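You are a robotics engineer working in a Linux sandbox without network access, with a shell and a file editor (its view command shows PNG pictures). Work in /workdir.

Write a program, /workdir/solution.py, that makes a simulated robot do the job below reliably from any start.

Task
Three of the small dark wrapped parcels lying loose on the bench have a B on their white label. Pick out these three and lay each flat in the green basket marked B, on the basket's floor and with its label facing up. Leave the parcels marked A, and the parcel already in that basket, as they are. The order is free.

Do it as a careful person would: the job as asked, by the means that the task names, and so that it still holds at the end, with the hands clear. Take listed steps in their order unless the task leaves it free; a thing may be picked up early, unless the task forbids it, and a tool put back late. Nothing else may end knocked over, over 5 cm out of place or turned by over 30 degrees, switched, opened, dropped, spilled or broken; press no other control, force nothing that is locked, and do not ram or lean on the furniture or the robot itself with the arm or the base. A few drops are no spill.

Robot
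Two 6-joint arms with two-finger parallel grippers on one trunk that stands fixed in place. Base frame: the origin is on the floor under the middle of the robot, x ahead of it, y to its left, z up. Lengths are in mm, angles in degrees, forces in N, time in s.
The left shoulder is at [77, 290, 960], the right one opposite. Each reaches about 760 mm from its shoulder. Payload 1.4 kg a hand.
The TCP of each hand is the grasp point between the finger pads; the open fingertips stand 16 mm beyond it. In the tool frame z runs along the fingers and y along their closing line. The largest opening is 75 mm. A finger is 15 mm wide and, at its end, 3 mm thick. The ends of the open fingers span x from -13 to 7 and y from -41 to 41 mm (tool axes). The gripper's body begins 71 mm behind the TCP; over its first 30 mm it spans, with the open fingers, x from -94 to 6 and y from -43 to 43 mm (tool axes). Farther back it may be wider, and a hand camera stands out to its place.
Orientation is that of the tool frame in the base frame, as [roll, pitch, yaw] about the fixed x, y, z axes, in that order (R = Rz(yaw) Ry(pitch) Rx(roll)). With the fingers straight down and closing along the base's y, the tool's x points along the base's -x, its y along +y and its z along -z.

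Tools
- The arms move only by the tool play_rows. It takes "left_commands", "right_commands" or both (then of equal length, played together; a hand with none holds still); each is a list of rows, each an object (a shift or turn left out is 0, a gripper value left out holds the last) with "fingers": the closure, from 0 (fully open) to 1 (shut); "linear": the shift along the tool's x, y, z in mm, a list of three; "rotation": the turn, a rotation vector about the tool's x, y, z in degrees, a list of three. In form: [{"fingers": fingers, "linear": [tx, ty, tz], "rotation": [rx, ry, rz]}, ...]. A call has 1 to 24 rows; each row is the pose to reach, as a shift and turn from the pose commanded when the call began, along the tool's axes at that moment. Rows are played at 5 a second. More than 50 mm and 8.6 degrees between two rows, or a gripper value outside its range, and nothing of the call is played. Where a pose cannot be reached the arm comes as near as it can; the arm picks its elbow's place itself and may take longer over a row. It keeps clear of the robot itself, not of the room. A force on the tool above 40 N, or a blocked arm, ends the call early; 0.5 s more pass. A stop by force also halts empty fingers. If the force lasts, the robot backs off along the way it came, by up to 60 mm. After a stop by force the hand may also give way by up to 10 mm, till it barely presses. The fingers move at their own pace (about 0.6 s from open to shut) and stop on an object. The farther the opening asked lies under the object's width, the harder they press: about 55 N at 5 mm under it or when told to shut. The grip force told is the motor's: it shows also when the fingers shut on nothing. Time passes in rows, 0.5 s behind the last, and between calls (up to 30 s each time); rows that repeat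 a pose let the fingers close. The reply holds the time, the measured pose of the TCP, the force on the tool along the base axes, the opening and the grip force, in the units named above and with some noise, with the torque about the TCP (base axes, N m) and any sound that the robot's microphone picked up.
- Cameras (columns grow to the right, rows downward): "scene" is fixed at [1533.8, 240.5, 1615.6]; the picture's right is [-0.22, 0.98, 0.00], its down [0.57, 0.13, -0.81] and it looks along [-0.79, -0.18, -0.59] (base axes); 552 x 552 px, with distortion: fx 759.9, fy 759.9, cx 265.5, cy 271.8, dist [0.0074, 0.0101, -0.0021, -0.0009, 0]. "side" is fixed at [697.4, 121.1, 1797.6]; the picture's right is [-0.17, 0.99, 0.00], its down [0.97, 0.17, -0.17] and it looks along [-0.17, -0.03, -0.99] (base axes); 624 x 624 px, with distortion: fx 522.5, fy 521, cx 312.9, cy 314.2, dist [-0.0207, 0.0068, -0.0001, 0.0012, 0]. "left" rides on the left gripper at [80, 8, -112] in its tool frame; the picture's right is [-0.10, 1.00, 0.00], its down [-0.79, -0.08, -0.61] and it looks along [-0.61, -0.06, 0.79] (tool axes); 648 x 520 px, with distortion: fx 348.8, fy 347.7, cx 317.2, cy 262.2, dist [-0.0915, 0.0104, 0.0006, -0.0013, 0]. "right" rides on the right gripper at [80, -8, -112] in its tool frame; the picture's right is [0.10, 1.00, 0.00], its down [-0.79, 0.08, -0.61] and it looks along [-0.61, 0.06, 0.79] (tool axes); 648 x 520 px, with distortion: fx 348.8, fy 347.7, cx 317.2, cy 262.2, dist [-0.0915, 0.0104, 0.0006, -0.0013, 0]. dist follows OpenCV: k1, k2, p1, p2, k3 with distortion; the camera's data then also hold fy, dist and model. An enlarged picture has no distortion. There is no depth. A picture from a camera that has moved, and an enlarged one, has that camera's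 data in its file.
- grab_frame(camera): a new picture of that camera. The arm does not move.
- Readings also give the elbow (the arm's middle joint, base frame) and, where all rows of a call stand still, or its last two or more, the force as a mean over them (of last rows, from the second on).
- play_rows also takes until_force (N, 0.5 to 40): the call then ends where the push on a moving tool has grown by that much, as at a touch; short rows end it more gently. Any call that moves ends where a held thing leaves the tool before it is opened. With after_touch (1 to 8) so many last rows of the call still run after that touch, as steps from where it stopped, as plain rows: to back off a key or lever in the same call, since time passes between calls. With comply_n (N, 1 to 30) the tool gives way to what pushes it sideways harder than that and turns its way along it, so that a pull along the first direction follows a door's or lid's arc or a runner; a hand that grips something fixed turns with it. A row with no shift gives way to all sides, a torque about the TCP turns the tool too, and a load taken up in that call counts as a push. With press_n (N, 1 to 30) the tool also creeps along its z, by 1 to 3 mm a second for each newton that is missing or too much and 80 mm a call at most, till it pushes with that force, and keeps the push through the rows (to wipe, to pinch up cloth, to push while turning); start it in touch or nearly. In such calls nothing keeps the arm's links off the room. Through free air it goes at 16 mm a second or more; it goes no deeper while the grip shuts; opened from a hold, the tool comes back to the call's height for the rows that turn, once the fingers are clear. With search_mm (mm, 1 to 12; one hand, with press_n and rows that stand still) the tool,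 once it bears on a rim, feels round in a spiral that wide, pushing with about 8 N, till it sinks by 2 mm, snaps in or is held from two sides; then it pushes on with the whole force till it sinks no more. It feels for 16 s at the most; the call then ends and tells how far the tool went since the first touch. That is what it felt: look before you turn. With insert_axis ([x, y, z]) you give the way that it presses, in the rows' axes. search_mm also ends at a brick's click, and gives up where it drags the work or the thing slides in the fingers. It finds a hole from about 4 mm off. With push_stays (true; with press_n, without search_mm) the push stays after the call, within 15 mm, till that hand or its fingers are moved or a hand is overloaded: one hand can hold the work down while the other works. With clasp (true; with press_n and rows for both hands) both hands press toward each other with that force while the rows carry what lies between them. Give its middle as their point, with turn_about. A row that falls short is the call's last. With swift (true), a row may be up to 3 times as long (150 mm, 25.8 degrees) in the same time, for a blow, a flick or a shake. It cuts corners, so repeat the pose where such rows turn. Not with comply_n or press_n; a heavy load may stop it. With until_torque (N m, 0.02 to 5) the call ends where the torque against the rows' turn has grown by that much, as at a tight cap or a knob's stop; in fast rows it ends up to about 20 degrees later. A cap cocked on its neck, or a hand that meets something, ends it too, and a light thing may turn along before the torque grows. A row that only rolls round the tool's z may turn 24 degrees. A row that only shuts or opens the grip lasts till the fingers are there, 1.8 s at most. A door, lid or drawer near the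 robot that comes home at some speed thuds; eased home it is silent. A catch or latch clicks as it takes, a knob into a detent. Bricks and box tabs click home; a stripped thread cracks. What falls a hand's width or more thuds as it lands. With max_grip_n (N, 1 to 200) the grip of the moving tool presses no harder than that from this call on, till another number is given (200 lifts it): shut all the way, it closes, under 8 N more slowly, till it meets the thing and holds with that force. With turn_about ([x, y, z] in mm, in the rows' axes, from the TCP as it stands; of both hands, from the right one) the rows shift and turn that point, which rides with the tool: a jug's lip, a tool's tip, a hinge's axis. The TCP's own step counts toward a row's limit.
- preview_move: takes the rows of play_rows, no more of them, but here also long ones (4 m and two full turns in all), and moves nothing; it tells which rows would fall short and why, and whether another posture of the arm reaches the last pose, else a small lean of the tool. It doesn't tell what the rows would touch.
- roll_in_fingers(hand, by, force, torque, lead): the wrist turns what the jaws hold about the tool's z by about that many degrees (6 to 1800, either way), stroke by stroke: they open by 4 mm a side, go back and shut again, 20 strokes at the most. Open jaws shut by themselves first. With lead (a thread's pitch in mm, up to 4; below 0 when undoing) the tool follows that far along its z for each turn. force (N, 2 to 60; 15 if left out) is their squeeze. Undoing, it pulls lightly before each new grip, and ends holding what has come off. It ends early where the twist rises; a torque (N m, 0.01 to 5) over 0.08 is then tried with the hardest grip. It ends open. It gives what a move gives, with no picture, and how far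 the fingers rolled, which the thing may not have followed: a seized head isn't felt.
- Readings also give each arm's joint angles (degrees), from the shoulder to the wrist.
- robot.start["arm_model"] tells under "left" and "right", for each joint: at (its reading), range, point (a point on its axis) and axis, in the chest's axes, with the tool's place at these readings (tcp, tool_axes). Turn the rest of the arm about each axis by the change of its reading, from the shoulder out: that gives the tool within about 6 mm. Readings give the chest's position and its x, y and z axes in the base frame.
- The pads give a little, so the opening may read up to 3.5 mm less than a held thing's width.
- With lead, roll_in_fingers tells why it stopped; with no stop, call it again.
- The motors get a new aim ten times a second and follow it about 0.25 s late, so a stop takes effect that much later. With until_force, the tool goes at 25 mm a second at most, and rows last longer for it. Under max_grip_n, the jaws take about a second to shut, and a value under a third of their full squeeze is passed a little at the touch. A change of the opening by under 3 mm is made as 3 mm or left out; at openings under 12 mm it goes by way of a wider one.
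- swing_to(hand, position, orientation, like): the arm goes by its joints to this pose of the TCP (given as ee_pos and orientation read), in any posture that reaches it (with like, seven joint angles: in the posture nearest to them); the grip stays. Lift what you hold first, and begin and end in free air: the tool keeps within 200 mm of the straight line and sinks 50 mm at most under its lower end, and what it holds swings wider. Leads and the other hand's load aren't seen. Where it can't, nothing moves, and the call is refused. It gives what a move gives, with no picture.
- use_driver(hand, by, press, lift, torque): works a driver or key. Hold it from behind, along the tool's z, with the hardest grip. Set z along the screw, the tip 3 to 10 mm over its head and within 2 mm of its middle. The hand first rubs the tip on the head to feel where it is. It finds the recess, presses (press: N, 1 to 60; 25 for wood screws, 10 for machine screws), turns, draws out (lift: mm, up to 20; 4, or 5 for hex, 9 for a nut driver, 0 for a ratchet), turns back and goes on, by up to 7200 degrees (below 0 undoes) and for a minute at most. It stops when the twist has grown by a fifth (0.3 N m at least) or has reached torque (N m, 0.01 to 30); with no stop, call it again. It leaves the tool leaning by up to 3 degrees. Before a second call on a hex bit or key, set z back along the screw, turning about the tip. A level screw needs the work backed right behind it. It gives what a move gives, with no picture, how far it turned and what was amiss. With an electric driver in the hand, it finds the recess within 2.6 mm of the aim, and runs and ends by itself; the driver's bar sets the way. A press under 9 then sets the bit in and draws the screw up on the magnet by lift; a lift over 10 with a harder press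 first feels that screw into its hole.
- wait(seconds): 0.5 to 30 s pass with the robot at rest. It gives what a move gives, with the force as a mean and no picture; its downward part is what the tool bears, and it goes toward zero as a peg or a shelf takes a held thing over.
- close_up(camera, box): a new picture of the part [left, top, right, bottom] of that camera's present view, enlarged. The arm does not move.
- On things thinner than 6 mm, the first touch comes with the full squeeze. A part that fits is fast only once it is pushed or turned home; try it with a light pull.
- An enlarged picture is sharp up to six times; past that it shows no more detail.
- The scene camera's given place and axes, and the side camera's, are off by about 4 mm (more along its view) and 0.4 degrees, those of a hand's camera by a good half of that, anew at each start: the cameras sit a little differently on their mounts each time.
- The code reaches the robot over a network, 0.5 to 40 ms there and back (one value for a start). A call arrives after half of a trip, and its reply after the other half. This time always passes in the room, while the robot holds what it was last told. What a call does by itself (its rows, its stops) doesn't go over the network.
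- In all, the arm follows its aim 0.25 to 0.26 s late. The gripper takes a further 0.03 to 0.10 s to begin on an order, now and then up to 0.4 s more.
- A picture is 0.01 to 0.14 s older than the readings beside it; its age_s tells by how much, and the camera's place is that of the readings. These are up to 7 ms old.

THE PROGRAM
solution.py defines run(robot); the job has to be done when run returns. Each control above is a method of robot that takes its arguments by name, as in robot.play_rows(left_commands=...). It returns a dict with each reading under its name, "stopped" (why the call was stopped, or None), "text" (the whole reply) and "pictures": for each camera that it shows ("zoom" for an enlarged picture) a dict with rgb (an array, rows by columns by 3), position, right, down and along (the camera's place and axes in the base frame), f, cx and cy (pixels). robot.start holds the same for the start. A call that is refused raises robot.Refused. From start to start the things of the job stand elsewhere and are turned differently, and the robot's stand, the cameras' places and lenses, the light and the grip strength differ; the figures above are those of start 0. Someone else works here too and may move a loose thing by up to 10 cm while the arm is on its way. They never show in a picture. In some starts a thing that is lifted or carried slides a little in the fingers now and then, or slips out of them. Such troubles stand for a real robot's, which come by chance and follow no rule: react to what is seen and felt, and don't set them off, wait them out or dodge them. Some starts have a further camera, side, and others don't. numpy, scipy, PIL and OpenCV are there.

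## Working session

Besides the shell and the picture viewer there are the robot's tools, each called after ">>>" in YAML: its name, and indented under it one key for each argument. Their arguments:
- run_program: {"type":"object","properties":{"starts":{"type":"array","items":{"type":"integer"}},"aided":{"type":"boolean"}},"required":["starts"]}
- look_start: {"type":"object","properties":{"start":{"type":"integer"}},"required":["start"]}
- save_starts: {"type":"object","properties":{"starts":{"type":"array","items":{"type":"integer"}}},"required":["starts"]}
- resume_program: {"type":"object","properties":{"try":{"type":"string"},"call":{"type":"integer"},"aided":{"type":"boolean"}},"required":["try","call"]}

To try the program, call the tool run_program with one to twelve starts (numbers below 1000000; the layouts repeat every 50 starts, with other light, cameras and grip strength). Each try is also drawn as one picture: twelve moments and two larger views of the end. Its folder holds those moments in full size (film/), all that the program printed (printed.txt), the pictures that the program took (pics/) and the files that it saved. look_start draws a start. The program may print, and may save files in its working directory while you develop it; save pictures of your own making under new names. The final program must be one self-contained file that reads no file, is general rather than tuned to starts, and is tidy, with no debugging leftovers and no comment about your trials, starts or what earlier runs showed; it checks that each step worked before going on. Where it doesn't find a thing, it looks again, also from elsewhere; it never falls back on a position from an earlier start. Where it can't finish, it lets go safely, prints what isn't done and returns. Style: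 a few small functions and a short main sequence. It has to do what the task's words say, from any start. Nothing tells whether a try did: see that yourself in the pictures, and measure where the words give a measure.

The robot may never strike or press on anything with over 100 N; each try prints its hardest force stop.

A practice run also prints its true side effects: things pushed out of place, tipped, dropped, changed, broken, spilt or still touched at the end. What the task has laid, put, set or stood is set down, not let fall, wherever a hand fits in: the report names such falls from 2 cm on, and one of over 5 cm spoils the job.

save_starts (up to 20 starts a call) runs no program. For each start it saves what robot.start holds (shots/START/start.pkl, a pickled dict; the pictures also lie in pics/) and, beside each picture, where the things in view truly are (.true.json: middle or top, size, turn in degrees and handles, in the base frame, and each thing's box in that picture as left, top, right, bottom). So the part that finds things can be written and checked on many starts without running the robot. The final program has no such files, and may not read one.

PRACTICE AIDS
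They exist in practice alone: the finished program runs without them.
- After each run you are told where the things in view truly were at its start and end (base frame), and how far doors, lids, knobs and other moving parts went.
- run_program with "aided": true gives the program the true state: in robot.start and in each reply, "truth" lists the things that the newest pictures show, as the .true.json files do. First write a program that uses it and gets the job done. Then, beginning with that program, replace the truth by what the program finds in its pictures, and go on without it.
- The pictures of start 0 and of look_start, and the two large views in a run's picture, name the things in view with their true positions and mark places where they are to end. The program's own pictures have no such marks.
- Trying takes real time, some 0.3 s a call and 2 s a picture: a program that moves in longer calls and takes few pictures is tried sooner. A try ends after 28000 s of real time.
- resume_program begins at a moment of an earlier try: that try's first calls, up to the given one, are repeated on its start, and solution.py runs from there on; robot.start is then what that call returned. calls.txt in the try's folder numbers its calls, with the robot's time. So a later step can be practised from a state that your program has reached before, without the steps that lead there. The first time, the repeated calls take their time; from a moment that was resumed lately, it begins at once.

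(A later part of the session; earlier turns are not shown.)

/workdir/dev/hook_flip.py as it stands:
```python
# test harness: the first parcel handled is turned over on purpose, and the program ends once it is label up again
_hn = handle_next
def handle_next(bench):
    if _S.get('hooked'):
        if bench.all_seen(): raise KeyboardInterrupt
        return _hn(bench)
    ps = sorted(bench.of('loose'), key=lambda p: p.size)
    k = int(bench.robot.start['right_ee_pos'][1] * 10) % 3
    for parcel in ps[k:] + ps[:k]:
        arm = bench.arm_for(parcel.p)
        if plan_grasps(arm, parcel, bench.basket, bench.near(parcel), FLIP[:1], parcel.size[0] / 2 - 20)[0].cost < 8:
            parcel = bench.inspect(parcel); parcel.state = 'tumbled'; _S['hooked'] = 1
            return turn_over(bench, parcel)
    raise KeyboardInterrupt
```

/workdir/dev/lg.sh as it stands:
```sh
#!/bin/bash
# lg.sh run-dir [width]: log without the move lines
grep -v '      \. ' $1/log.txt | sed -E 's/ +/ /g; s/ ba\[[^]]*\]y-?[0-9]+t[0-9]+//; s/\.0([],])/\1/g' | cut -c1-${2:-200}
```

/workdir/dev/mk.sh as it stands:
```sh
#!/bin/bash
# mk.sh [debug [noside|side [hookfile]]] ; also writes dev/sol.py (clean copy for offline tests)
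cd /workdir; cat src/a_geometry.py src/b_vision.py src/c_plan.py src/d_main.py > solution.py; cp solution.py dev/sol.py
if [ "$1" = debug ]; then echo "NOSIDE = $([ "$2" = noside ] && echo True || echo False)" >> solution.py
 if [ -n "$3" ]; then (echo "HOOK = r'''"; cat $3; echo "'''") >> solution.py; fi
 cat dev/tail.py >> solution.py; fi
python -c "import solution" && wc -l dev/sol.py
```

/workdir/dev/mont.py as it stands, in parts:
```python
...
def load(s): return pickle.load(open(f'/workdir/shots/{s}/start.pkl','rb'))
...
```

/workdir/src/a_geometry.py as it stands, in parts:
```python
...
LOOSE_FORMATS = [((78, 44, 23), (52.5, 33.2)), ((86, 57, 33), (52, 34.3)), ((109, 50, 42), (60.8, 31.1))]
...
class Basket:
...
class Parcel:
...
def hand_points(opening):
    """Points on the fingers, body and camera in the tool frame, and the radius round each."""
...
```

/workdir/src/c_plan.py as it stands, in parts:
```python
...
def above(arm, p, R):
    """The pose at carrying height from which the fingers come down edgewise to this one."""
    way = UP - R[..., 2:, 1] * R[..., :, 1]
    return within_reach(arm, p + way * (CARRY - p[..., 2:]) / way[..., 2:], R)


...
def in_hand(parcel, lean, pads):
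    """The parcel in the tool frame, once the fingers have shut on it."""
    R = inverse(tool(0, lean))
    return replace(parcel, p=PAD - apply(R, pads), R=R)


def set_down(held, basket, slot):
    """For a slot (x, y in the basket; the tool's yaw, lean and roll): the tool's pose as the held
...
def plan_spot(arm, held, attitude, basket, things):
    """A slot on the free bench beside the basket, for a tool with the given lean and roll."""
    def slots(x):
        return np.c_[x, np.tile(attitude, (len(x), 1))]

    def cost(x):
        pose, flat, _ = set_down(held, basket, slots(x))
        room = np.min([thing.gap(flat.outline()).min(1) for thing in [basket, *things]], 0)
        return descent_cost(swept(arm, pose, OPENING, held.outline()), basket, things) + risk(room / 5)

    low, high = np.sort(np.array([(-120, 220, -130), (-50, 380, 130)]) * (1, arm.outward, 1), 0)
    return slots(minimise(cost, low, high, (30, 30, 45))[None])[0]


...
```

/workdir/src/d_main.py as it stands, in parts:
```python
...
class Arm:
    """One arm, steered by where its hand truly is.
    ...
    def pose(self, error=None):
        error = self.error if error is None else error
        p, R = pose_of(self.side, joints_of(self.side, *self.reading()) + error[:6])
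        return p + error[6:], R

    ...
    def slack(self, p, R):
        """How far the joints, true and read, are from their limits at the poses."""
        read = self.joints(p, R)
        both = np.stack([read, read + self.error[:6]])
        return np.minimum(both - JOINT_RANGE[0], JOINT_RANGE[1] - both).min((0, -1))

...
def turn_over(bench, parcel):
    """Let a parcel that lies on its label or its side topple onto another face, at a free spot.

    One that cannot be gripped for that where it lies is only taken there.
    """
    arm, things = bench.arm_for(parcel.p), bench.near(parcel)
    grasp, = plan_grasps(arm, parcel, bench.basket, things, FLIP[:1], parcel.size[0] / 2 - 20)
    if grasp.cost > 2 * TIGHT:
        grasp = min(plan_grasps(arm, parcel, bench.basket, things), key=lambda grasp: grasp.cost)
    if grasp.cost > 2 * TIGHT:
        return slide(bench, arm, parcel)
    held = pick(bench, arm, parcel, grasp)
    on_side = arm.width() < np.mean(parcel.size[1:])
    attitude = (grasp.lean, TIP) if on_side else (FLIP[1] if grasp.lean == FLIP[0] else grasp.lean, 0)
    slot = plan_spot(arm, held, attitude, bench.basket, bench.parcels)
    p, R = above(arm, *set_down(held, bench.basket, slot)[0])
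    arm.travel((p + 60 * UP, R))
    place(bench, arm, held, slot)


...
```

>>> run_program:
  starts: [13,14,15]
  aided: true

```text
start 13: the program ran to its end; ended at 36 s after 28 calls; force stops 0; side effects: inbound parcel is still touched; picture: runs/010_start13/film.png
truly, at the start (base frame, mm): 8 by 4 by 2 cm boxed parcel middle [384.0, 121.0, 762.0], turned -36.0 degrees; basket middle [540.0, -70.0, 800.0], turned -90.0 degrees; 9 by 6 by 3 cm bundled parcel middle [574.0, 173.0, 767.0], turned 25.0 degrees; 11 by 5 by 4 cm bundled parcel middle [395.0, -303.0, 771.0], turned 41.0 degrees; 13 by 7 by 5 cm bundled parcel middle [625.0, -34.0, 778.0], turned -90.0 degrees
truly, at the end (base frame, mm): 8 by 4 by 2 cm boxed parcel middle [384.0, 121.0, 762.0], turned -36.0 degrees; basket middle [540.0, -70.0, 800.0], turned -90.0 degrees; 9 by 6 by 3 cm bundled parcel middle [576.0, 171.0, 767.0], turned 27.0 degrees; 11 by 5 by 4 cm bundled parcel middle [395.0, -303.0, 771.0], turned 41.0 degrees; 13 by 7 by 5 cm bundled parcel middle [625.0, -34.0, 778.0], turned -90.0 degrees; parcel counter add key middle [699.0, 324.0, 781.0], slid to -0.0 (shut 0.0, open 2.0); parcel counter middle [715.0, 340.0, 765.0], turned -90.0 degrees; parcel counter clear key middle [699.0, 364.0, 781.0], slid to -0.0 (shut 0.0, open 2.0); unsealed soft mailer middle [470.0, 518.0, 765.0], turned -90.0 degrees; parcel scale tare button middle [964.0, 165.0, 769.0], slid to -0.0 (shut 0.0, open 2.0); label printer middle [767.0, 540.0, 791.0], turned -90.0 degrees; 13 by 6 by 4 cm bundled parcel middle [626.0, -491.0, 772.0], turned -62.0 degrees
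truly, parts that move: parcel counter add key slides from 0 (shut) to 2 (open) mm: -0 at the start, -0 to -0 on the way, -0 at the end; parcel counter clear key slides from 0 (shut) to 2 (open) mm: -0 at the start, -0 to -0 on the way, -0 at the end; parcel scale tare button slides from 0 (shut) to 2 (open) mm: -0 at the start, -0 to -0 on the way, -0 at the end; label printer lid turns from 0 (shut) to 105 (open) degrees: -0 at the start, -0 to -0 on the way, -0 at the end; top pedestal drawer slides from 0 (shut) to 455 (open) mm: 0 at the start, 0 to 0 on the way, 0 at the end
 "solution.py", line 571, in good_guesses
    x = x[np.argsort(cost(x))]
                     ~~~~^^^
  File "solution.py", line 672, in cost
    return descent_cost(swept(arm, pose, OPENING, held.outline()), basket, things) + risk(room / 5)
                        ~~~~~^^^^^^^^^^^^^^^^^^^^^^^^^^^^^^^^^^^^
  File "solution.py", line 538, in swept
    points = np.concatenate([np.broadcast_to(points, (len(load),) + points.shape), load], 1)
ValueError: all the input arrays must have same number of dimensions, but the array at index 0 has 3 dimension(s) and the array at index 1 has 2 dimension(s)

start 14: the program ran to its end; ended at 39 s after 27 calls; force stops 0; side effects: inbound parcel is still touched; picture: runs/010_start14/film.png
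truly, at the start (base frame, mm): 8 by 4 by 2 cm boxed parcel middle [401.0, 199.0, 762.0], turned 98.0 degrees; basket middle [590.0, -20.0, 800.0], turned -90.0 degrees; 9 by 6 by 3 cm bundled parcel middle [572.0, 332.0, 767.0], turned 69.0 degrees; 11 by 5 by 4 cm bundled parcel middle [573.0, -338.0, 771.0], turned -102.0 degrees; unsealed soft mailer middle [520.0, 568.0, 765.0], turned -90.0 degrees; 13 by 7 by 5 cm bundled parcel middle [675.0, 16.0, 778.0], turned -90.0 degrees
truly, at the end (base frame, mm): 8 by 4 by 2 cm boxed parcel middle [401.0, 199.0, 762.0], turned 98.0 degrees; basket middle [590.0, -20.0, 800.0], turned -90.0 degrees; 9 by 6 by 3 cm bundled parcel middle [572.0, 332.0, 767.0], turned 69.0 degrees; 11 by 5 by 4 cm bundled parcel middle [575.0, -338.0, 771.0], turned -100.0 degrees; 13 by 6 by 4 cm bundled parcel middle [676.0, -441.0, 772.0], turned -62.0 degrees; 10 by 3 by 7 cm boxed parcel middle [716.0, -313.0, 783.0], turned -160.0 degrees; 11 by 7 by 5 cm bundled parcel middle [738.0, -375.0, 779.0], turned -143.0 degrees; 11 by 7 by 3 cm soft parcel middle [782.0, -414.0, 763.0], turned -133.0 degrees; 10 by 8 by 4 cm soft parcel middle [750.0, -593.0, 768.0], turned -55.0 degrees; 8 by 6 by 2 cm boxed parcel middle [842.0, -234.0, 761.0], turned -56.0 degrees; unsealed soft mailer middle [520.0, 568.0, 765.0], turned -90.0 degrees; 13 by 7 by 5 cm bundled parcel middle [675.0, 16.0, 778.0], turned -90.0 degrees; 8 by 6 by 3 cm boxed parcel middle [983.0, -292.0, 763.0], turned -145.0 degrees
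truly, parts that move: parcel counter add key slides from 0 (shut) to 2 (open) mm: -0 at the start, -0 to -0 on the way, -0 at the end; parcel counter clear key slides from 0 (shut) to 2 (open) mm: -0 at the start, -0 to -0 on the way, -0 at the end; label printer print key slides from 0 (shut) to 2 (open) mm: -0 at the start, -0 to -0 on the way, -0 at the end; label printer power key slides from 0 (shut) to 2 (open) mm: -0 at the start, -0 to -0 on the way, -0 at the end
 "solution.py", line 571, in good_guesses
    x = x[np.argsort(cost(x))]
                     ~~~~^^^
  File "solution.py", line 672, in cost
    return descent_cost(swept(arm, pose, OPENING, held.outline()), basket, things) + risk(room / 5)
                        ~~~~~^^^^^^^^^^^^^^^^^^^^^^^^^^^^^^^^^^^^
  File "solution.py", line 538, in swept
    points = np.concatenate([np.broadcast_to(points, (len(load),) + points.shape), load], 1)
ValueError: all the input arrays must have same number of dimensions, but the array at index 0 has 3 dimension(s) and the array at index 1 has 2 dimension(s)

start 15: the program ran to its end; ended at 34 s after 25 calls; force stops 0; side effects: parcel is still touched; picture: runs/010_start15/film.png
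truly, at the start (base frame, mm): 8 by 4 by 2 cm boxed parcel middle [430.0, 263.0, 762.0], turned -116.0 degrees; basket middle [590.0, 30.0, 800.0], turned -90.0 degrees; 9 by 6 by 3 cm bundled parcel middle [515.0, 241.0, 767.0], turned 80.0 degrees; 11 by 5 by 4 cm bundled parcel middle [491.0, -254.0, 771.0], turned 127.0 degrees
truly, at the end (base frame, mm): 8 by 4 by 2 cm boxed parcel middle [431.0, 264.0, 762.0], turned -111.0 degrees; basket middle [590.0, 30.0, 800.0], turned -90.0 degrees; 9 by 6 by 3 cm bundled parcel middle [515.0, 241.0, 767.0], turned 80.0 degrees; 11 by 5 by 4 cm bundled parcel middle [491.0, -254.0, 771.0], turned 127.0 degrees; 13 by 7 by 5 cm bundled parcel middle [675.0, 66.0, 778.0], turned -90.0 degrees; unsealed soft mailer middle [520.0, 618.0, 765.0], turned -90.0 degrees; parcel counter add key middle [749.0, 424.0, 781.0], slid to -0.0 (shut 0.0, open 2.0); parcel counter clear key middle [749.0, 464.0, 781.0], slid to -0.0 (shut 0.0, open 2.0); parcel counter middle [765.0, 440.0, 765.0], turned -90.0 degrees
truly, parts that move: parcel counter add key slides from 0 (shut) to 2 (open) mm: -0 at the start, -0 to -0 on the way, -0 at the end; parcel counter clear key slides from 0 (shut) to 2 (open) mm: -0 at the start, -0 to -0 on the way, -0 at the end
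 "solution.py", line 571, in good_guesses
    x = x[np.argsort(cost(x))]
                     ~~~~^^^
  File "solution.py", line 672, in cost
    return descent_cost(swept(arm, pose, OPENING, held.outline()), basket, things) + risk(room / 5)
                        ~~~~~^^^^^^^^^^^^^^^^^^^^^^^^^^^^^^^^^^^^
  File "solution.py", line 538, in swept
    points = np.concatenate([np.broadcast_to(points, (len(load),) + points.shape), load], 1)
ValueError: all the input arrays must have same number of dimensions, but the array at index 0 has 3 dimension(s) and the array at index 1 has 2 dimension(s)
```

```bash
cd /workdir && python - <<'EOF'
def sub(path, old, new, n=1):
    s = open(path).read(); assert s.count(old) >= 1, (path, old); open(path, 'w').write(s.replace(old, new, n))
C='src/c_plan.py'
sub(C,'''        points = np.concatenate([np.broadcast_to(points, (len(load),) + points.shape), load], 1)
        radii = np.r_[radii, np.zeros(load.shape[1])]''','''        points = np.concatenate([np.broadcast_to(points, load.shape[:-2] + points.shape), load], -2)
        radii = np.r_[radii, np.zeros(load.shape[-2])]''')
EOF
dev/mk.sh debug side dev/hook_flip.py
cat > dev/t_spot.py <<'EOF'
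import sys,pickle,time; sys.path.insert(0,'/workdir/dev')
import numpy as np, sol as S
np.set_printoptions(suppress=True,precision=0,linewidth=200)
class R: start=pickle.load(open('/workdir/shots/1/start.pkl','rb'))
for side in S.SHOULDER:
  arm=S.Arm(R,side)
  for bx,by in((540,-70),(640,30)):
    B=S.Basket(np.array([bx,by,0.]),np.eye(3))
    things=[S.Parcel(B.p+(125,-293,797),np.eye(3),(100,70,47)),S.Parcel(B.p+(-120,230,780),np.eye(3),(78,44,23))]
    for size,label in S.LOOSE_FORMATS[::2]:
      for lean,att in((48,(-65,0)),(48,(48,50)),(10,(10,50))):
        P=S.Parcel(np.zeros(3),np.eye(3),size,label); held=S.in_hand(P,lean,np.array([20-size[0]/2 if lean==48 else 0,0,13-.7*size[2]]))
        slot=S.plan_spot(arm,held,att,B,things); pose,flat,sink=S.set_down(held,B,slot)
        pts,rad=S.hand_points(size[1]+10); z=(pose[0]+pts@pose[1].T)[:,2]-rad
        top=S.above(arm,*pose)
        print(side,bx,size,slot,pose[0],'slack %.0f %.0f %.0f'%(arm.slack(*pose),arm.slack(*top),arm.slack(top[0]+60*S.UP,top[1])),'low %.0f'%(z.min()-754),pts[z.argmin()],top[0])
EOF
OMP_NUM_THREADS=1 python dev/t_spot.py
```

```text
1144 dev/sol.py
left 540 (78, 44, 23) [-120.  380.  115.  -65.    0.] [408. 335. 815.] slack 17 17 5 low -0 [-93.  54. -54.] [408. 335. 920.]
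left 540 (78, 44, 23) [-50. 380.  -6.  48.  50.] [462. 298. 782.] slack 20 21 21 low -4 [  5. -30.  16.] [446. 135. 920.]
left 540 (78, 44, 23) [-50. 380. -11.  10.  50.] [480. 293. 785.] slack 30 17 5 low -2 [  5. -30.  16.] [450. 136. 920.]
left 540 (109, 50, 42) [-50. 380. 124. -65.   0.] [468. 342. 849.] slack 15 15 15 low 33 [-93.  57. -54.] [468. 342. 920.]
left 540 (109, 50, 42) [-50. 380.  -6.  48.  50.] [446. 296. 788.] slack 16 20 20 low -0 [  5. -33.  16.] [429. 140. 920.]
left 540 (109, 50, 42) [-50. 380. -31.  10.  50.] [473. 294. 791.] slack 35 18 5 low 1 [  5. -33.  16.] [395. 162. 920.]
left 640 (78, 44, 23) [-50. 380. 127. -65.   0.] [573. 432. 815.] slack 15 15 11 low -0 [-93.  54. -54.] [573. 432. 920.]
left 640 (78, 44, 23) [-50. 380. -23.  48.  50.] [560. 407. 782.] slack 34 25 29 low -4 [  5. -30.  16.] [497. 255. 920.]
left 640 (78, 44, 23) [-50. 380. -23.  10.  50.] [577. 396. 785.] slack 39 26 14 low -2 [  5. -30.  16.] [513. 249. 920.]
left 640 (109, 50, 42) [-50. 380. 128. -65.   0.] [566. 441. 849.] slack 15 15 13 low 33 [-93.  57. -54.] [566. 441. 920.]
left 640 (109, 50, 42) [-50. 380. -20.  48.  50.] [544. 406. 788.] slack 30 25 29 low -0 [  5. -33.  16.] [491. 258. 920.]
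left 640 (109, 50, 42) [-50. 380. -25.  10.  50.] [574. 392. 791.] slack 40 30 17 low 1 [  5. -33.  16.] [510. 253. 920.]
right 540 (78, 44, 23) [-120. -333.   97.  -65.    0.] [ 417. -375.  815.] slack 16 16 5 low -0 [-93.  54. -54.] [ 417. -375.  920.]
right 540 (78, 44, 23) [ -65. -380.  -28.   48.   50.] [ 444. -450.  782.] slack 22 22 22 low -4 [  5. -30.  16.] [ 368. -596.  920.]
right 540 (78, 44, 23) [ -98. -380.  -63.   10.   50.] [ 422. -452.  785.] slack 30 30 16 low -2 [  5. -30.  16.] [ 280. -525.  920.]
right 540 (109, 50, 42) [-120. -329. -130.  -65.    0.] [ 395. -428.  849.] slack 16 16 5 low 33 [-93.  57. -54.] [ 395. -428.  920.]
right 540 (109, 50, 42) [ -71. -380.  -25.   48.   50.] [ 423. -449.  788.] slack 19 19 19 low -0 [  5. -33.  16.] [ 357. -592.  920.]
right 540 (109, 50, 42) [ -98. -380.  -63.   10.   50.] [ 419. -454.  791.] slack 30 30 17 low 1 [  5. -33.  16.] [ 283. -525.  920.]
right 640 (78, 44, 23) [-107. -368.  114.  -65.    0.] [ 522. -313.  815.] slack 15 15 15 low -0 [-93.  54. -54.] [ 522. -313.  920.]
right 640 (78, 44, 23) [ -99. -380.  -20.   48.   50.] [ 511. -354.  782.] slack 28 28 28 low -4 [  5. -30.  16.] [ 455. -509.  920.]
right 640 (78, 44, 23) [-120. -380.  -56.   10.   50.] [ 501. -355.  785.] slack 36 34 29 low -2 [  5. -30.  16.] [ 368. -444.  920.]
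right 640 (109, 50, 42) [-120. -368.  108.  -65.    0.] [ 508. -301.  849.] slack 15 15 5 low 33 [-93.  57. -54.] [ 508. -301.  920.]
right 640 (109, 50, 42) [-101. -380.  -17.   48.   50.] [ 493. -356.  788.] slack 25 25 25 low -0 [  5. -33.  16.] [ 447. -506.  920.]
right 640 (109, 50, 42) [-120. -380.  -56.   10.   50.] [ 498. -357.  791.] slack 35 34 29 low 1 [  5. -33.  16.] [ 371. -443.  920.]
```

```bash
cd /workdir && sed -i 's/(-50, 380, 130)/(-50, 310, 130)/' src/c_plan.py && sed -i 's|parcel.size\[0\] / 2 - 20|parcel.size[0] / 2 - 17|' src/d_main.py && dev/mk.sh debug side dev/hook_flip.py && OMP_NUM_THREADS=1 python dev/t_spot.py | grep -e -65
```

```text
1144 dev/sol.py
left 540 (78, 44, 23) [-50. 310. 113. -65.   0.] [479. 266. 815.] slack 15 15 15 low -0 [-93.  54. -54.] [479. 266. 920.]
left 540 (109, 50, 42) [-50. 310. 115. -65.   0.] [473. 275. 849.] slack 14 14 14 low 33 [-93.  57. -54.] [473. 275. 920.]
left 640 (78, 44, 23) [-50. 310. 120. -65.   0.] [576. 364. 815.] slack 15 15 14 low -0 [-93.  54. -54.] [576. 364. 920.]
left 640 (109, 50, 42) [-50. 310. 121. -65.   0.] [570. 373. 849.] slack 15 15 15 low 33 [-93.  57. -54.] [570. 373. 920.]
right 540 (78, 44, 23) [-120. -305.  101.  -65.    0.] [ 415. -348.  815.] slack 16 16 5 low -0 [-93.  54. -54.] [ 415. -348.  920.]
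right 540 (109, 50, 42) [-120. -310. -128.  -65.    0.] [ 396. -411.  849.] slack 16 16 5 low 33 [-93.  57. -54.] [ 396. -411.  920.]
right 640 (78, 44, 23) [-113. -310.  121.  -65.    0.] [ 513. -256.  815.] slack 15 15 15 low -0 [-93.  54. -54.] [ 513. -256.  920.]
right 640 (109, 50, 42) [-120. -308. -110.  -65.    0.] [ 507. -314.  849.] slack 15 15 5 low 33 [-93.  57. -54.] [ 507. -314.  920.]
```

>>> run_program:
  starts: [13,14,15]
  aided: true

```text
start 13: the program ran to its end; ended at 51 s after 38 calls; force stops 0; side effects: none; picture: runs/011_start13/film.png
truly, at the start (base frame, mm): 8 by 4 by 2 cm boxed parcel middle [384.0, 121.0, 762.0], turned -36.0 degrees; basket middle [540.0, -70.0, 800.0], turned -90.0 degrees; 9 by 6 by 3 cm bundled parcel middle [574.0, 173.0, 767.0], turned 25.0 degrees; 11 by 5 by 4 cm bundled parcel middle [395.0, -303.0, 771.0], turned 41.0 degrees; 13 by 7 by 5 cm bundled parcel middle [625.0, -34.0, 778.0], turned -90.0 degrees
truly, at the end (base frame, mm): 8 by 4 by 2 cm boxed parcel middle [384.0, 121.0, 762.0], turned -36.0 degrees; basket middle [540.0, -70.0, 800.0], turned -90.0 degrees; 9 by 6 by 3 cm bundled parcel middle [573.0, 170.0, 767.0], turned 30.0 degrees; 11 by 5 by 4 cm bundled parcel middle [395.0, -303.0, 771.0], turned 41.0 degrees; parcel counter add key middle [699.0, 324.0, 781.0], slid to -0.0 (shut 0.0, open 2.0); 13 by 7 by 5 cm bundled parcel middle [625.0, -34.0, 778.0], turned -90.0 degrees; parcel counter clear key middle [699.0, 364.0, 781.0], slid to -0.0 (shut 0.0, open 2.0); parcel counter middle [715.0, 340.0, 765.0], turned -90.0 degrees; unsealed soft mailer middle [470.0, 518.0, 765.0], turned -90.0 degrees; 13 by 6 by 4 cm bundled parcel middle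 [626.0, -491.0, 772.0], turned -62.0 degrees
truly, parts that move: parcel counter add key slides from 0 (shut) to 2 (open) mm: -0 at the start, -0 to -0 on the way, -0 at the end; parcel counter clear key slides from 0 (shut) to 2 (open) mm: -0 at the start, -0 to -0 on the way, -0 at the end; parcel scale tare button slides from 0 (shut) to 2 (open) mm: -0 at the start, -0 to -0 on the way, -0 at the end; label printer lid turns from 0 (shut) to 105 (open) degrees: -0 at the start, -0 to -0 on the way, -0 at the end; top pedestal drawer slides from 0 (shut) to 455 (open) mm: 0 at the start, 0 to 0 on the way, 0 at the end
Trying again: the parcel slipped out.

start 14: the program ran to its end; ended at 172 s after 105 calls; force stops 0; side effects: none; picture: runs/011_start14/film.png
truly, at the start (base frame, mm): 8 by 4 by 2 cm boxed parcel middle [401.0, 199.0, 762.0], turned 98.0 degrees; basket middle [590.0, -20.0, 800.0], turned -90.0 degrees; 9 by 6 by 3 cm bundled parcel middle [572.0, 332.0, 767.0], turned 69.0 degrees; 11 by 5 by 4 cm bundled parcel middle [573.0, -338.0, 771.0], turned -102.0 degrees; unsealed soft mailer middle [520.0, 568.0, 765.0], turned -90.0 degrees; 13 by 7 by 5 cm bundled parcel middle [675.0, 16.0, 778.0], turned -90.0 degrees
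truly, at the end (base frame, mm): 8 by 4 by 2 cm boxed parcel middle [401.0, 199.0, 762.0], turned 98.0 degrees; basket middle [589.0, -20.0, 800.0], turned -90.0 degrees; 9 by 6 by 3 cm bundled parcel middle [572.0, 332.0, 767.0], turned 69.0 degrees; 11 by 5 by 4 cm bundled parcel middle [447.0, -285.0, 771.0], turned 98.0 degrees; unsealed soft mailer middle [520.0, 568.0, 765.0], turned -90.0 degrees; 13 by 6 by 4 cm bundled parcel middle [676.0, -441.0, 772.0], turned -62.0 degrees; 10 by 3 by 7 cm boxed parcel middle [716.0, -313.0, 783.0], turned -160.0 degrees; 11 by 7 by 5 cm bundled parcel middle [738.0, -375.0, 779.0], turned -143.0 degrees
truly, parts that move: parcel counter add key slides from 0 (shut) to 2 (open) mm: -0 at the start, -0 to -0 on the way, -0 at the end; parcel counter clear key slides from 0 (shut) to 2 (open) mm: -0 at the start, -0 to -0 on the way, -0 at the end; label printer print key slides from 0 (shut) to 2 (open) mm: -0 at the start, -0 to -0 on the way, -0 at the end; label printer power key slides from 0 (shut) to 2 (open) mm: -0 at the start, -0 to -0 on the way, -0 at the end

start 15: the program ran to its end; ended at 1986 s after 1081 calls; force stops 0; side effects: parcel tipped; picture: runs/011_start15/film.png
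truly, at the start (base frame, mm): 8 by 4 by 2 cm boxed parcel middle [430.0, 263.0, 762.0], turned -116.0 degrees; basket middle [590.0, 30.0, 800.0], turned -90.0 degrees; 9 by 6 by 3 cm bundled parcel middle [515.0, 241.0, 767.0], turned 80.0 degrees; 11 by 5 by 4 cm bundled parcel middle [491.0, -254.0, 771.0], turned 127.0 degrees
truly, at the end (base frame, mm): 8 by 4 by 2 cm boxed parcel middle [426.0, 412.0, 762.0], turned 157.0 degrees; basket middle [590.0, 30.0, 800.0], turned -90.0 degrees; 9 by 6 by 3 cm bundled parcel middle [519.0, 240.0, 767.0], turned 81.0 degrees; 11 by 5 by 4 cm bundled parcel middle [491.0, -254.0, 771.0], turned 127.0 degrees; unsealed soft mailer middle [520.0, 618.0, 765.0], turned -90.0 degrees
truly, parts that move: parcel counter add key slides from 0 (shut) to 2 (open) mm: -0 at the start, -0 to -0 on the way, -0 at the end; parcel counter clear key slides from 0 (shut) to 2 (open) mm: -0 at the start, -0 to -0 on the way, -0 at the end; label printer print key slides from 0 (shut) to 2 (open) mm: -0 at the start, -0 to -0 on the way, -0 at the end
Trying again: the fingers did not come to rest on the parcel.
Trying again: the fingers did not come to rest on the parcel.
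Trying again: the fingers did not come to rest on the parcel.
Trying again: the fingers did not come to rest on the parcel.
Trying again: the fingers did not come to rest on the parcel.
Trying again: the fingers did not come to rest on the parcel.
Trying again: the fingers did not come to rest on the parcel.
Trying again: the fingers did not come to rest on the parcel.
Trying again: the fingers did not come to rest on the parcel.
Trying again: the fingers did not come to rest on the parcel.
Trying again: the fingers did not come to rest on the parcel.
Trying again: the fingers did not come to rest on the parcel.
Trying again: the fingers did not come to rest on the parcel.
Trying again: the fingers did not come to rest on the parcel.
Trying again: the fingers did not come to rest on the parcel.
Trying again: the fingers did not come to rest on the parcel.
Trying again: the fingers did not come to rest on the parcel.
Trying again: the fingers did not come to rest on the parcel.
Trying again: the fingers did not come to rest on the parcel.
Trying again: the fingers did not come to rest on the parcel.
Not done: 3 of the parcels marked B not seen flat and label up in the basket.
```

```bash
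cd /workdir && dev/lg.sh runs/011_start14 210 | grep -v -E ' look | note $' | tail -28; echo ======; dev/lg.sh runs/011_start15 210 | grep -v -E ' look | note ' | head -24
```

```text
 9 10 note <loose 109 [ 569.1 -342.3 793. ] y78 t0 m1.3> 
 14 20 note <loose 86 [570.1 333.6 785.9] y70 t0 m1.7> 
 16 22 note <loose 78 [395.6 200.6 773.2] y96 t0 m2.5> 
 16 22 survey B[592. -20.9] <resident 131 [671.2 8.8 799.9] y88 t0> <loose 109 [ 569.1 -342.3 793. ] y78 t0 m1.3> <loose 86 [570.1 333.6 785.9] y70 t0 m1.7> <loose 78 [395.6 200.6 773.2] y96 t0 m2.5> others [(7
 19 27 note <loose 109 [ 569.2 -342.1 792.6] y78 t0 m1.2> 
 28 40 pick 8 [401, 199, 762]y98t0 9 [572, 332, 767]y69t0 11[574, -338, 771]y-100t0 11[738, -375, 779]y-143t18 11[782, -414, 763]y-133t0 8 [842, -234, 761]y-56t0 8 [983, -292, 763]y-145t0 [15s]
 28 40 plan_spot [-120. -310. 108.7 -65. 0. ] 
 33 51 locate NONE 
 33 51 check_hold was [-45.4 0. 21.3] -132 now [-45.4 0. 21.3] -132 UNSEEN 
 37 56 place [ 461.9 -296.7 849.5] <released 109 [ 473. -331.3 796. ] y-71 t0> 8 [401, 199, 762]y98t0 9 [572, 332, 767]y69t0 11[456, -265, 771]y108t169 11[738, -375, 779]y-143t18 11[782, -414, 763]y-133t0 8 [84
 37 56 turn_over 8 [401, 199, 762]y98t0 9 [572, 332, 767]y69t0 11[456, -265, 771]y108t169 11[738, -375, 779]y-143t18 11[782, -414, 763]y-133t0 8 [842, -234, 761]y-56t0 [41s]
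 44 64 note <loose 86 [573.8 332. 782.9] y70 t0 m0.9> <loose 78 [398.7 200.7 773.3] y97 t0 m2.0> 
 48 64 note <loose 86 [575.6 329.8 781.8] y69 t0 m0.2> <loose 78 [401. 200.4 770.8] y97 t0 m2.7> 
 53 80 note <loose 86 [574.1 332.8 785.8] y70 t0 m1.6> 
 59 97 note <loose 78 [396.3 198.4 777.9] y97 t0 m2.7> 
 62 103 note <loose 78 [396.6 201.9 774.6] y96 t0 m2.7> 
 71 121 survey B[592. -20.9] <resident 131 [671.2 8.8 799.9] y88 t0> <loose 86 [574.1 332.8 785.8] y70 t0 m1.6> <loose 78 [396.6 201.9 774.6] y96 t0 m2.7> others [(828, -248), (753, -602), (716, -346), (745, -3
 73 123 find_body <tumbled 109 [ 451.5 -270.1 792. ] y-71 t0> 
 75 125 find_body <tumbled 109 [ 452.2 -270.1 792. ] y-72 t0> 
 85 140 pick 8 [401, 199, 762]y98t0 9 [572, 332, 767]y69t0 11[453, -267, 771]y114t169 11[738, -375, 779]y-143t18 11[782, -414, 763]y-133t0 8 [842, -234, 761]y-56t0 [16s]
 85 140 plan_spot [-120. -309.2 108.4 -65. 0. ] 
 91 153 locate NONE 
 91 153 check_hold was [-38.8 0. 12.5] -132 now [-38.8 0. 12.5] -132 UNSEEN 
 98 161 place [ 461.8 -299. 841.1] <released 109 [ 473. -330.5 796. ] y-72 t0> 8 [401, 199, 762]y98t0 9 [572, 332, 767]y69t0 11[447, -285, 771]y98t0 11[738, -375, 779]y-143t18 11[782, -414, 763]y-133t0 8 [842, 
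 98 161 turn_over 8 [401, 199, 762]y98t0 9 [572, 332, 767]y69t0 11[447, -285, 771]y98t0 11[738, -375, 779]y-143t18 11[782, -414, 763]y-133t0 8 [842, -234, 761]y-56t0 [51s]
 103 169 note <loose 109 [ 449.2 -287.8 789.1] y99 t0 m2.2> 
 105 172 note <loose 109 [ 446. -288.2 792.7] y99 t0 m1.3> 
 105 172 survey B[592. -20.9] <resident 131 [671.2 8.8 799.9] y88 t0> <loose 86 [574.1 332.8 785.8] y70 t0 m1.6> <loose 78 [396.6 201.9 774.6] y96 t0 m2.7> <loose 109 [ 446. -288.2 792.7] y99 t0 m1.3> others [(
======
 15 20 survey B[588. 35.7] <resident 131 [667. 65.7 800.3] y90 t0> <loose 109 [ 487.5 -251.1 790.9] y127 t0 m0.9> <loose 78 [424.5 263.5 773. ] y63 t0 m2.1> <loose 86 [507.1 246.3 783.6] y80 t0 m1.8> others [] 
 26 35 pick 8 [431, 265, 763]y-108t4 9 [515, 241, 767]y80t0 11[491, -254, 771]y127t0 [15s]
 26 35 plan_spot [-120. 310. 122. -65. 0.] 
 31 44 locate NONE 
 31 44 check_hold was [-16.2 -0. 10.4] -132 now [-16.2 -0. 10.4] -132 UNSEEN 
 38 53 place [455.8 365.5 809.1] <released 78 [466.2 345. 777. ] y-58 t0> [17s]
 38 53 turn_over [48s]
 72 115 survey B[588. 35.7] <resident 131 [667. 65.7 800.3] y90 t0> <loose 86 [508.1 246.9 785.2] y81 t0 m1.1> <loose 109 [ 487.1 -251.1 792.4] y127 t0 m1.0> others [(518, 603), (824, -180), (770, -250), (764, 
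 75 120 find_body <tumbled 78 [476.9 256.9 773. ] y72 t0> 
 77 123 find_body NONE 
 77 123 plan_slide [467.6 253.1 786.3] -> [456.8 413.1 786.3] [-17.5 55. -0.1] 
 82 136 !! slide the fingers did not come to rest on the parcel 
 82 136 !! turn_over the fingers did not come to rest on the parcel 
 117 197 survey B[588. 35.7] <resident 131 [667. 65.7 800.3] y90 t0> <loose 86 [507. 247.2 785.4] y81 t0 m1.2> <loose 109 [ 486.8 -251.2 792.9] y127 t0 m1.1> others [(518, 603), (771, -250), (830, -188), (766, 
 120 202 find_body <tumbled 78 [476. 256. 773.] y71 t0> 
 122 205 find_body <tumbled 78 [477.7 253.1 773. ] y78 t0> 
 122 205 plan_slide [469.7 247.1 787.4] -> [459.9 407.1 787.4] [-8.9 47.9 1.5] 
 127 219 !! slide the fingers did not come to rest on the parcel 
 127 219 !! turn_over the fingers did not come to rest on the parcel 
 162 281 survey B[588. 35.7] <resident 131 [667. 65.7 800.3] y90 t0> <loose 86 [506.9 246.9 784.8] y81 t0 m1.0> <loose 109 [ 487.2 -251.5 793. ] y127 t0 m1.0> others [(518, 603), (824, -180), (771, -250), (829,
 165 286 find_body <tumbled 78 [476.4 256.6 773. ] y70 t0> 
 167 289 find_body <tumbled 78 [478.4 253.5 773. ] y72 t0> 
 167 289 plan_slide [471.8 249.2 788. ] -> [463.2 409.2 788. ] [-9.5 43.4 -5.3] 
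 172 302 !! slide the fingers did not come to rest on the parcel 
```

View /workdir/runs/011_start14/film.png

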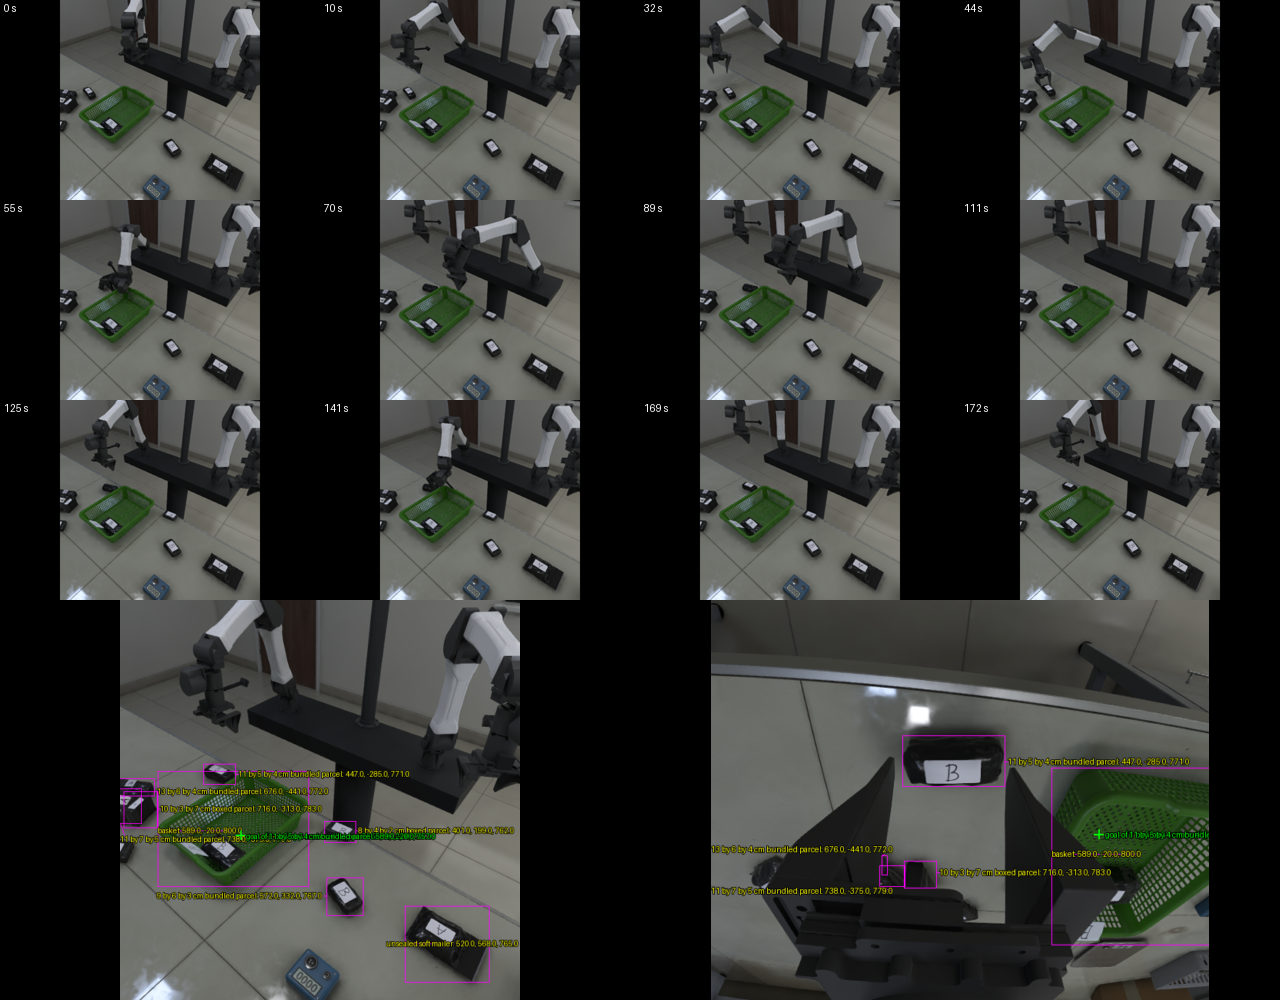

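```bash
cd /workdir && dev/lg.sh runs/011_start15 100 | sed -n '/turn_over/,$p' | grep -E 'look|find_body' | sed -n '9,14p'; OMP_NUM_THREADS=1 python dev/t_body.py 011_start15:75:0:456:365 011_start15:77:0:477:257 011_start15:122:0:477:257 011_start14:73:2:462:-297 011_start14:75:2:452:-270
```

```text
 75 120 look left d[-1.3 -0.7 0.6] err[-0.3 -0.1 -0.8 0.7 -1.8 4.9 -5.9 -3.8 -5. ] agree (85, 97) 
 75 120 find_body <tumbled 78 [476.9 256.9 773. ] y72 t0> 
 77 123 look left d[ 1.3 1.1 -0.9] err[-0.1 -0.1 -0.8 0.6 -1.8 4.9 -5. -4. -5.8] agree (110, 111) 
 77 123 find_body NONE 
 96 149 look left d[ 0.1 -0.5 -1.7] err[-0. -0. -0.8 0.5 -1.9 4.9 -5.5 -4.8 -6.7] agree (163, 176) 
 99 158 look right d[ 0.8 0.4 -2.6] err[-0.5 -0.1 -0.1 -0.9 -1.5 -0.4 -8.3 1.5 0.1] agree (173, 184)
011_start15:75:0:456:365
    [-11.7   4.4 -59.5] 0.73
    [  21.6 -108.2   73. ] 0.75
(array([477.6, 256.8, 773. ]), np.float64(72.96746827539583)) 1.0s
011_start15:77:0:477:257
    [ 7.6 -4.1 73.2] 0.57
    [ 2.6 -3.7 72. ] 0.76
(array([479.6, 253.3, 773. ]), np.float64(72.03923075861279)) 1.0s
011_start15:122:0:477:257
    [ 8.4 -5.9 75.3] 0.58
    [ 4.2 -5.1 73.7] 0.76
(array([481.2, 251.9, 773. ]), np.float64(73.71004047203611)) 1.0s
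011_start14:73:2:462:-297
    [-10.7  26.4 -71.7] 0.89
    [-13.2  25.6 -72.1] 0.84
(array([ 451.3, -270.6,  792. ]), np.float64(-71.68944967991928)) 0.9s
011_start14:75:2:452:-270
    [  0.6  -0.4 -71.2] 0.88
    [ -1.7  -0.1 -72.6] 0.84
(array([ 452.6, -270.4,  792. ]), np.float64(-71.18558795332574)) 1.0s
```

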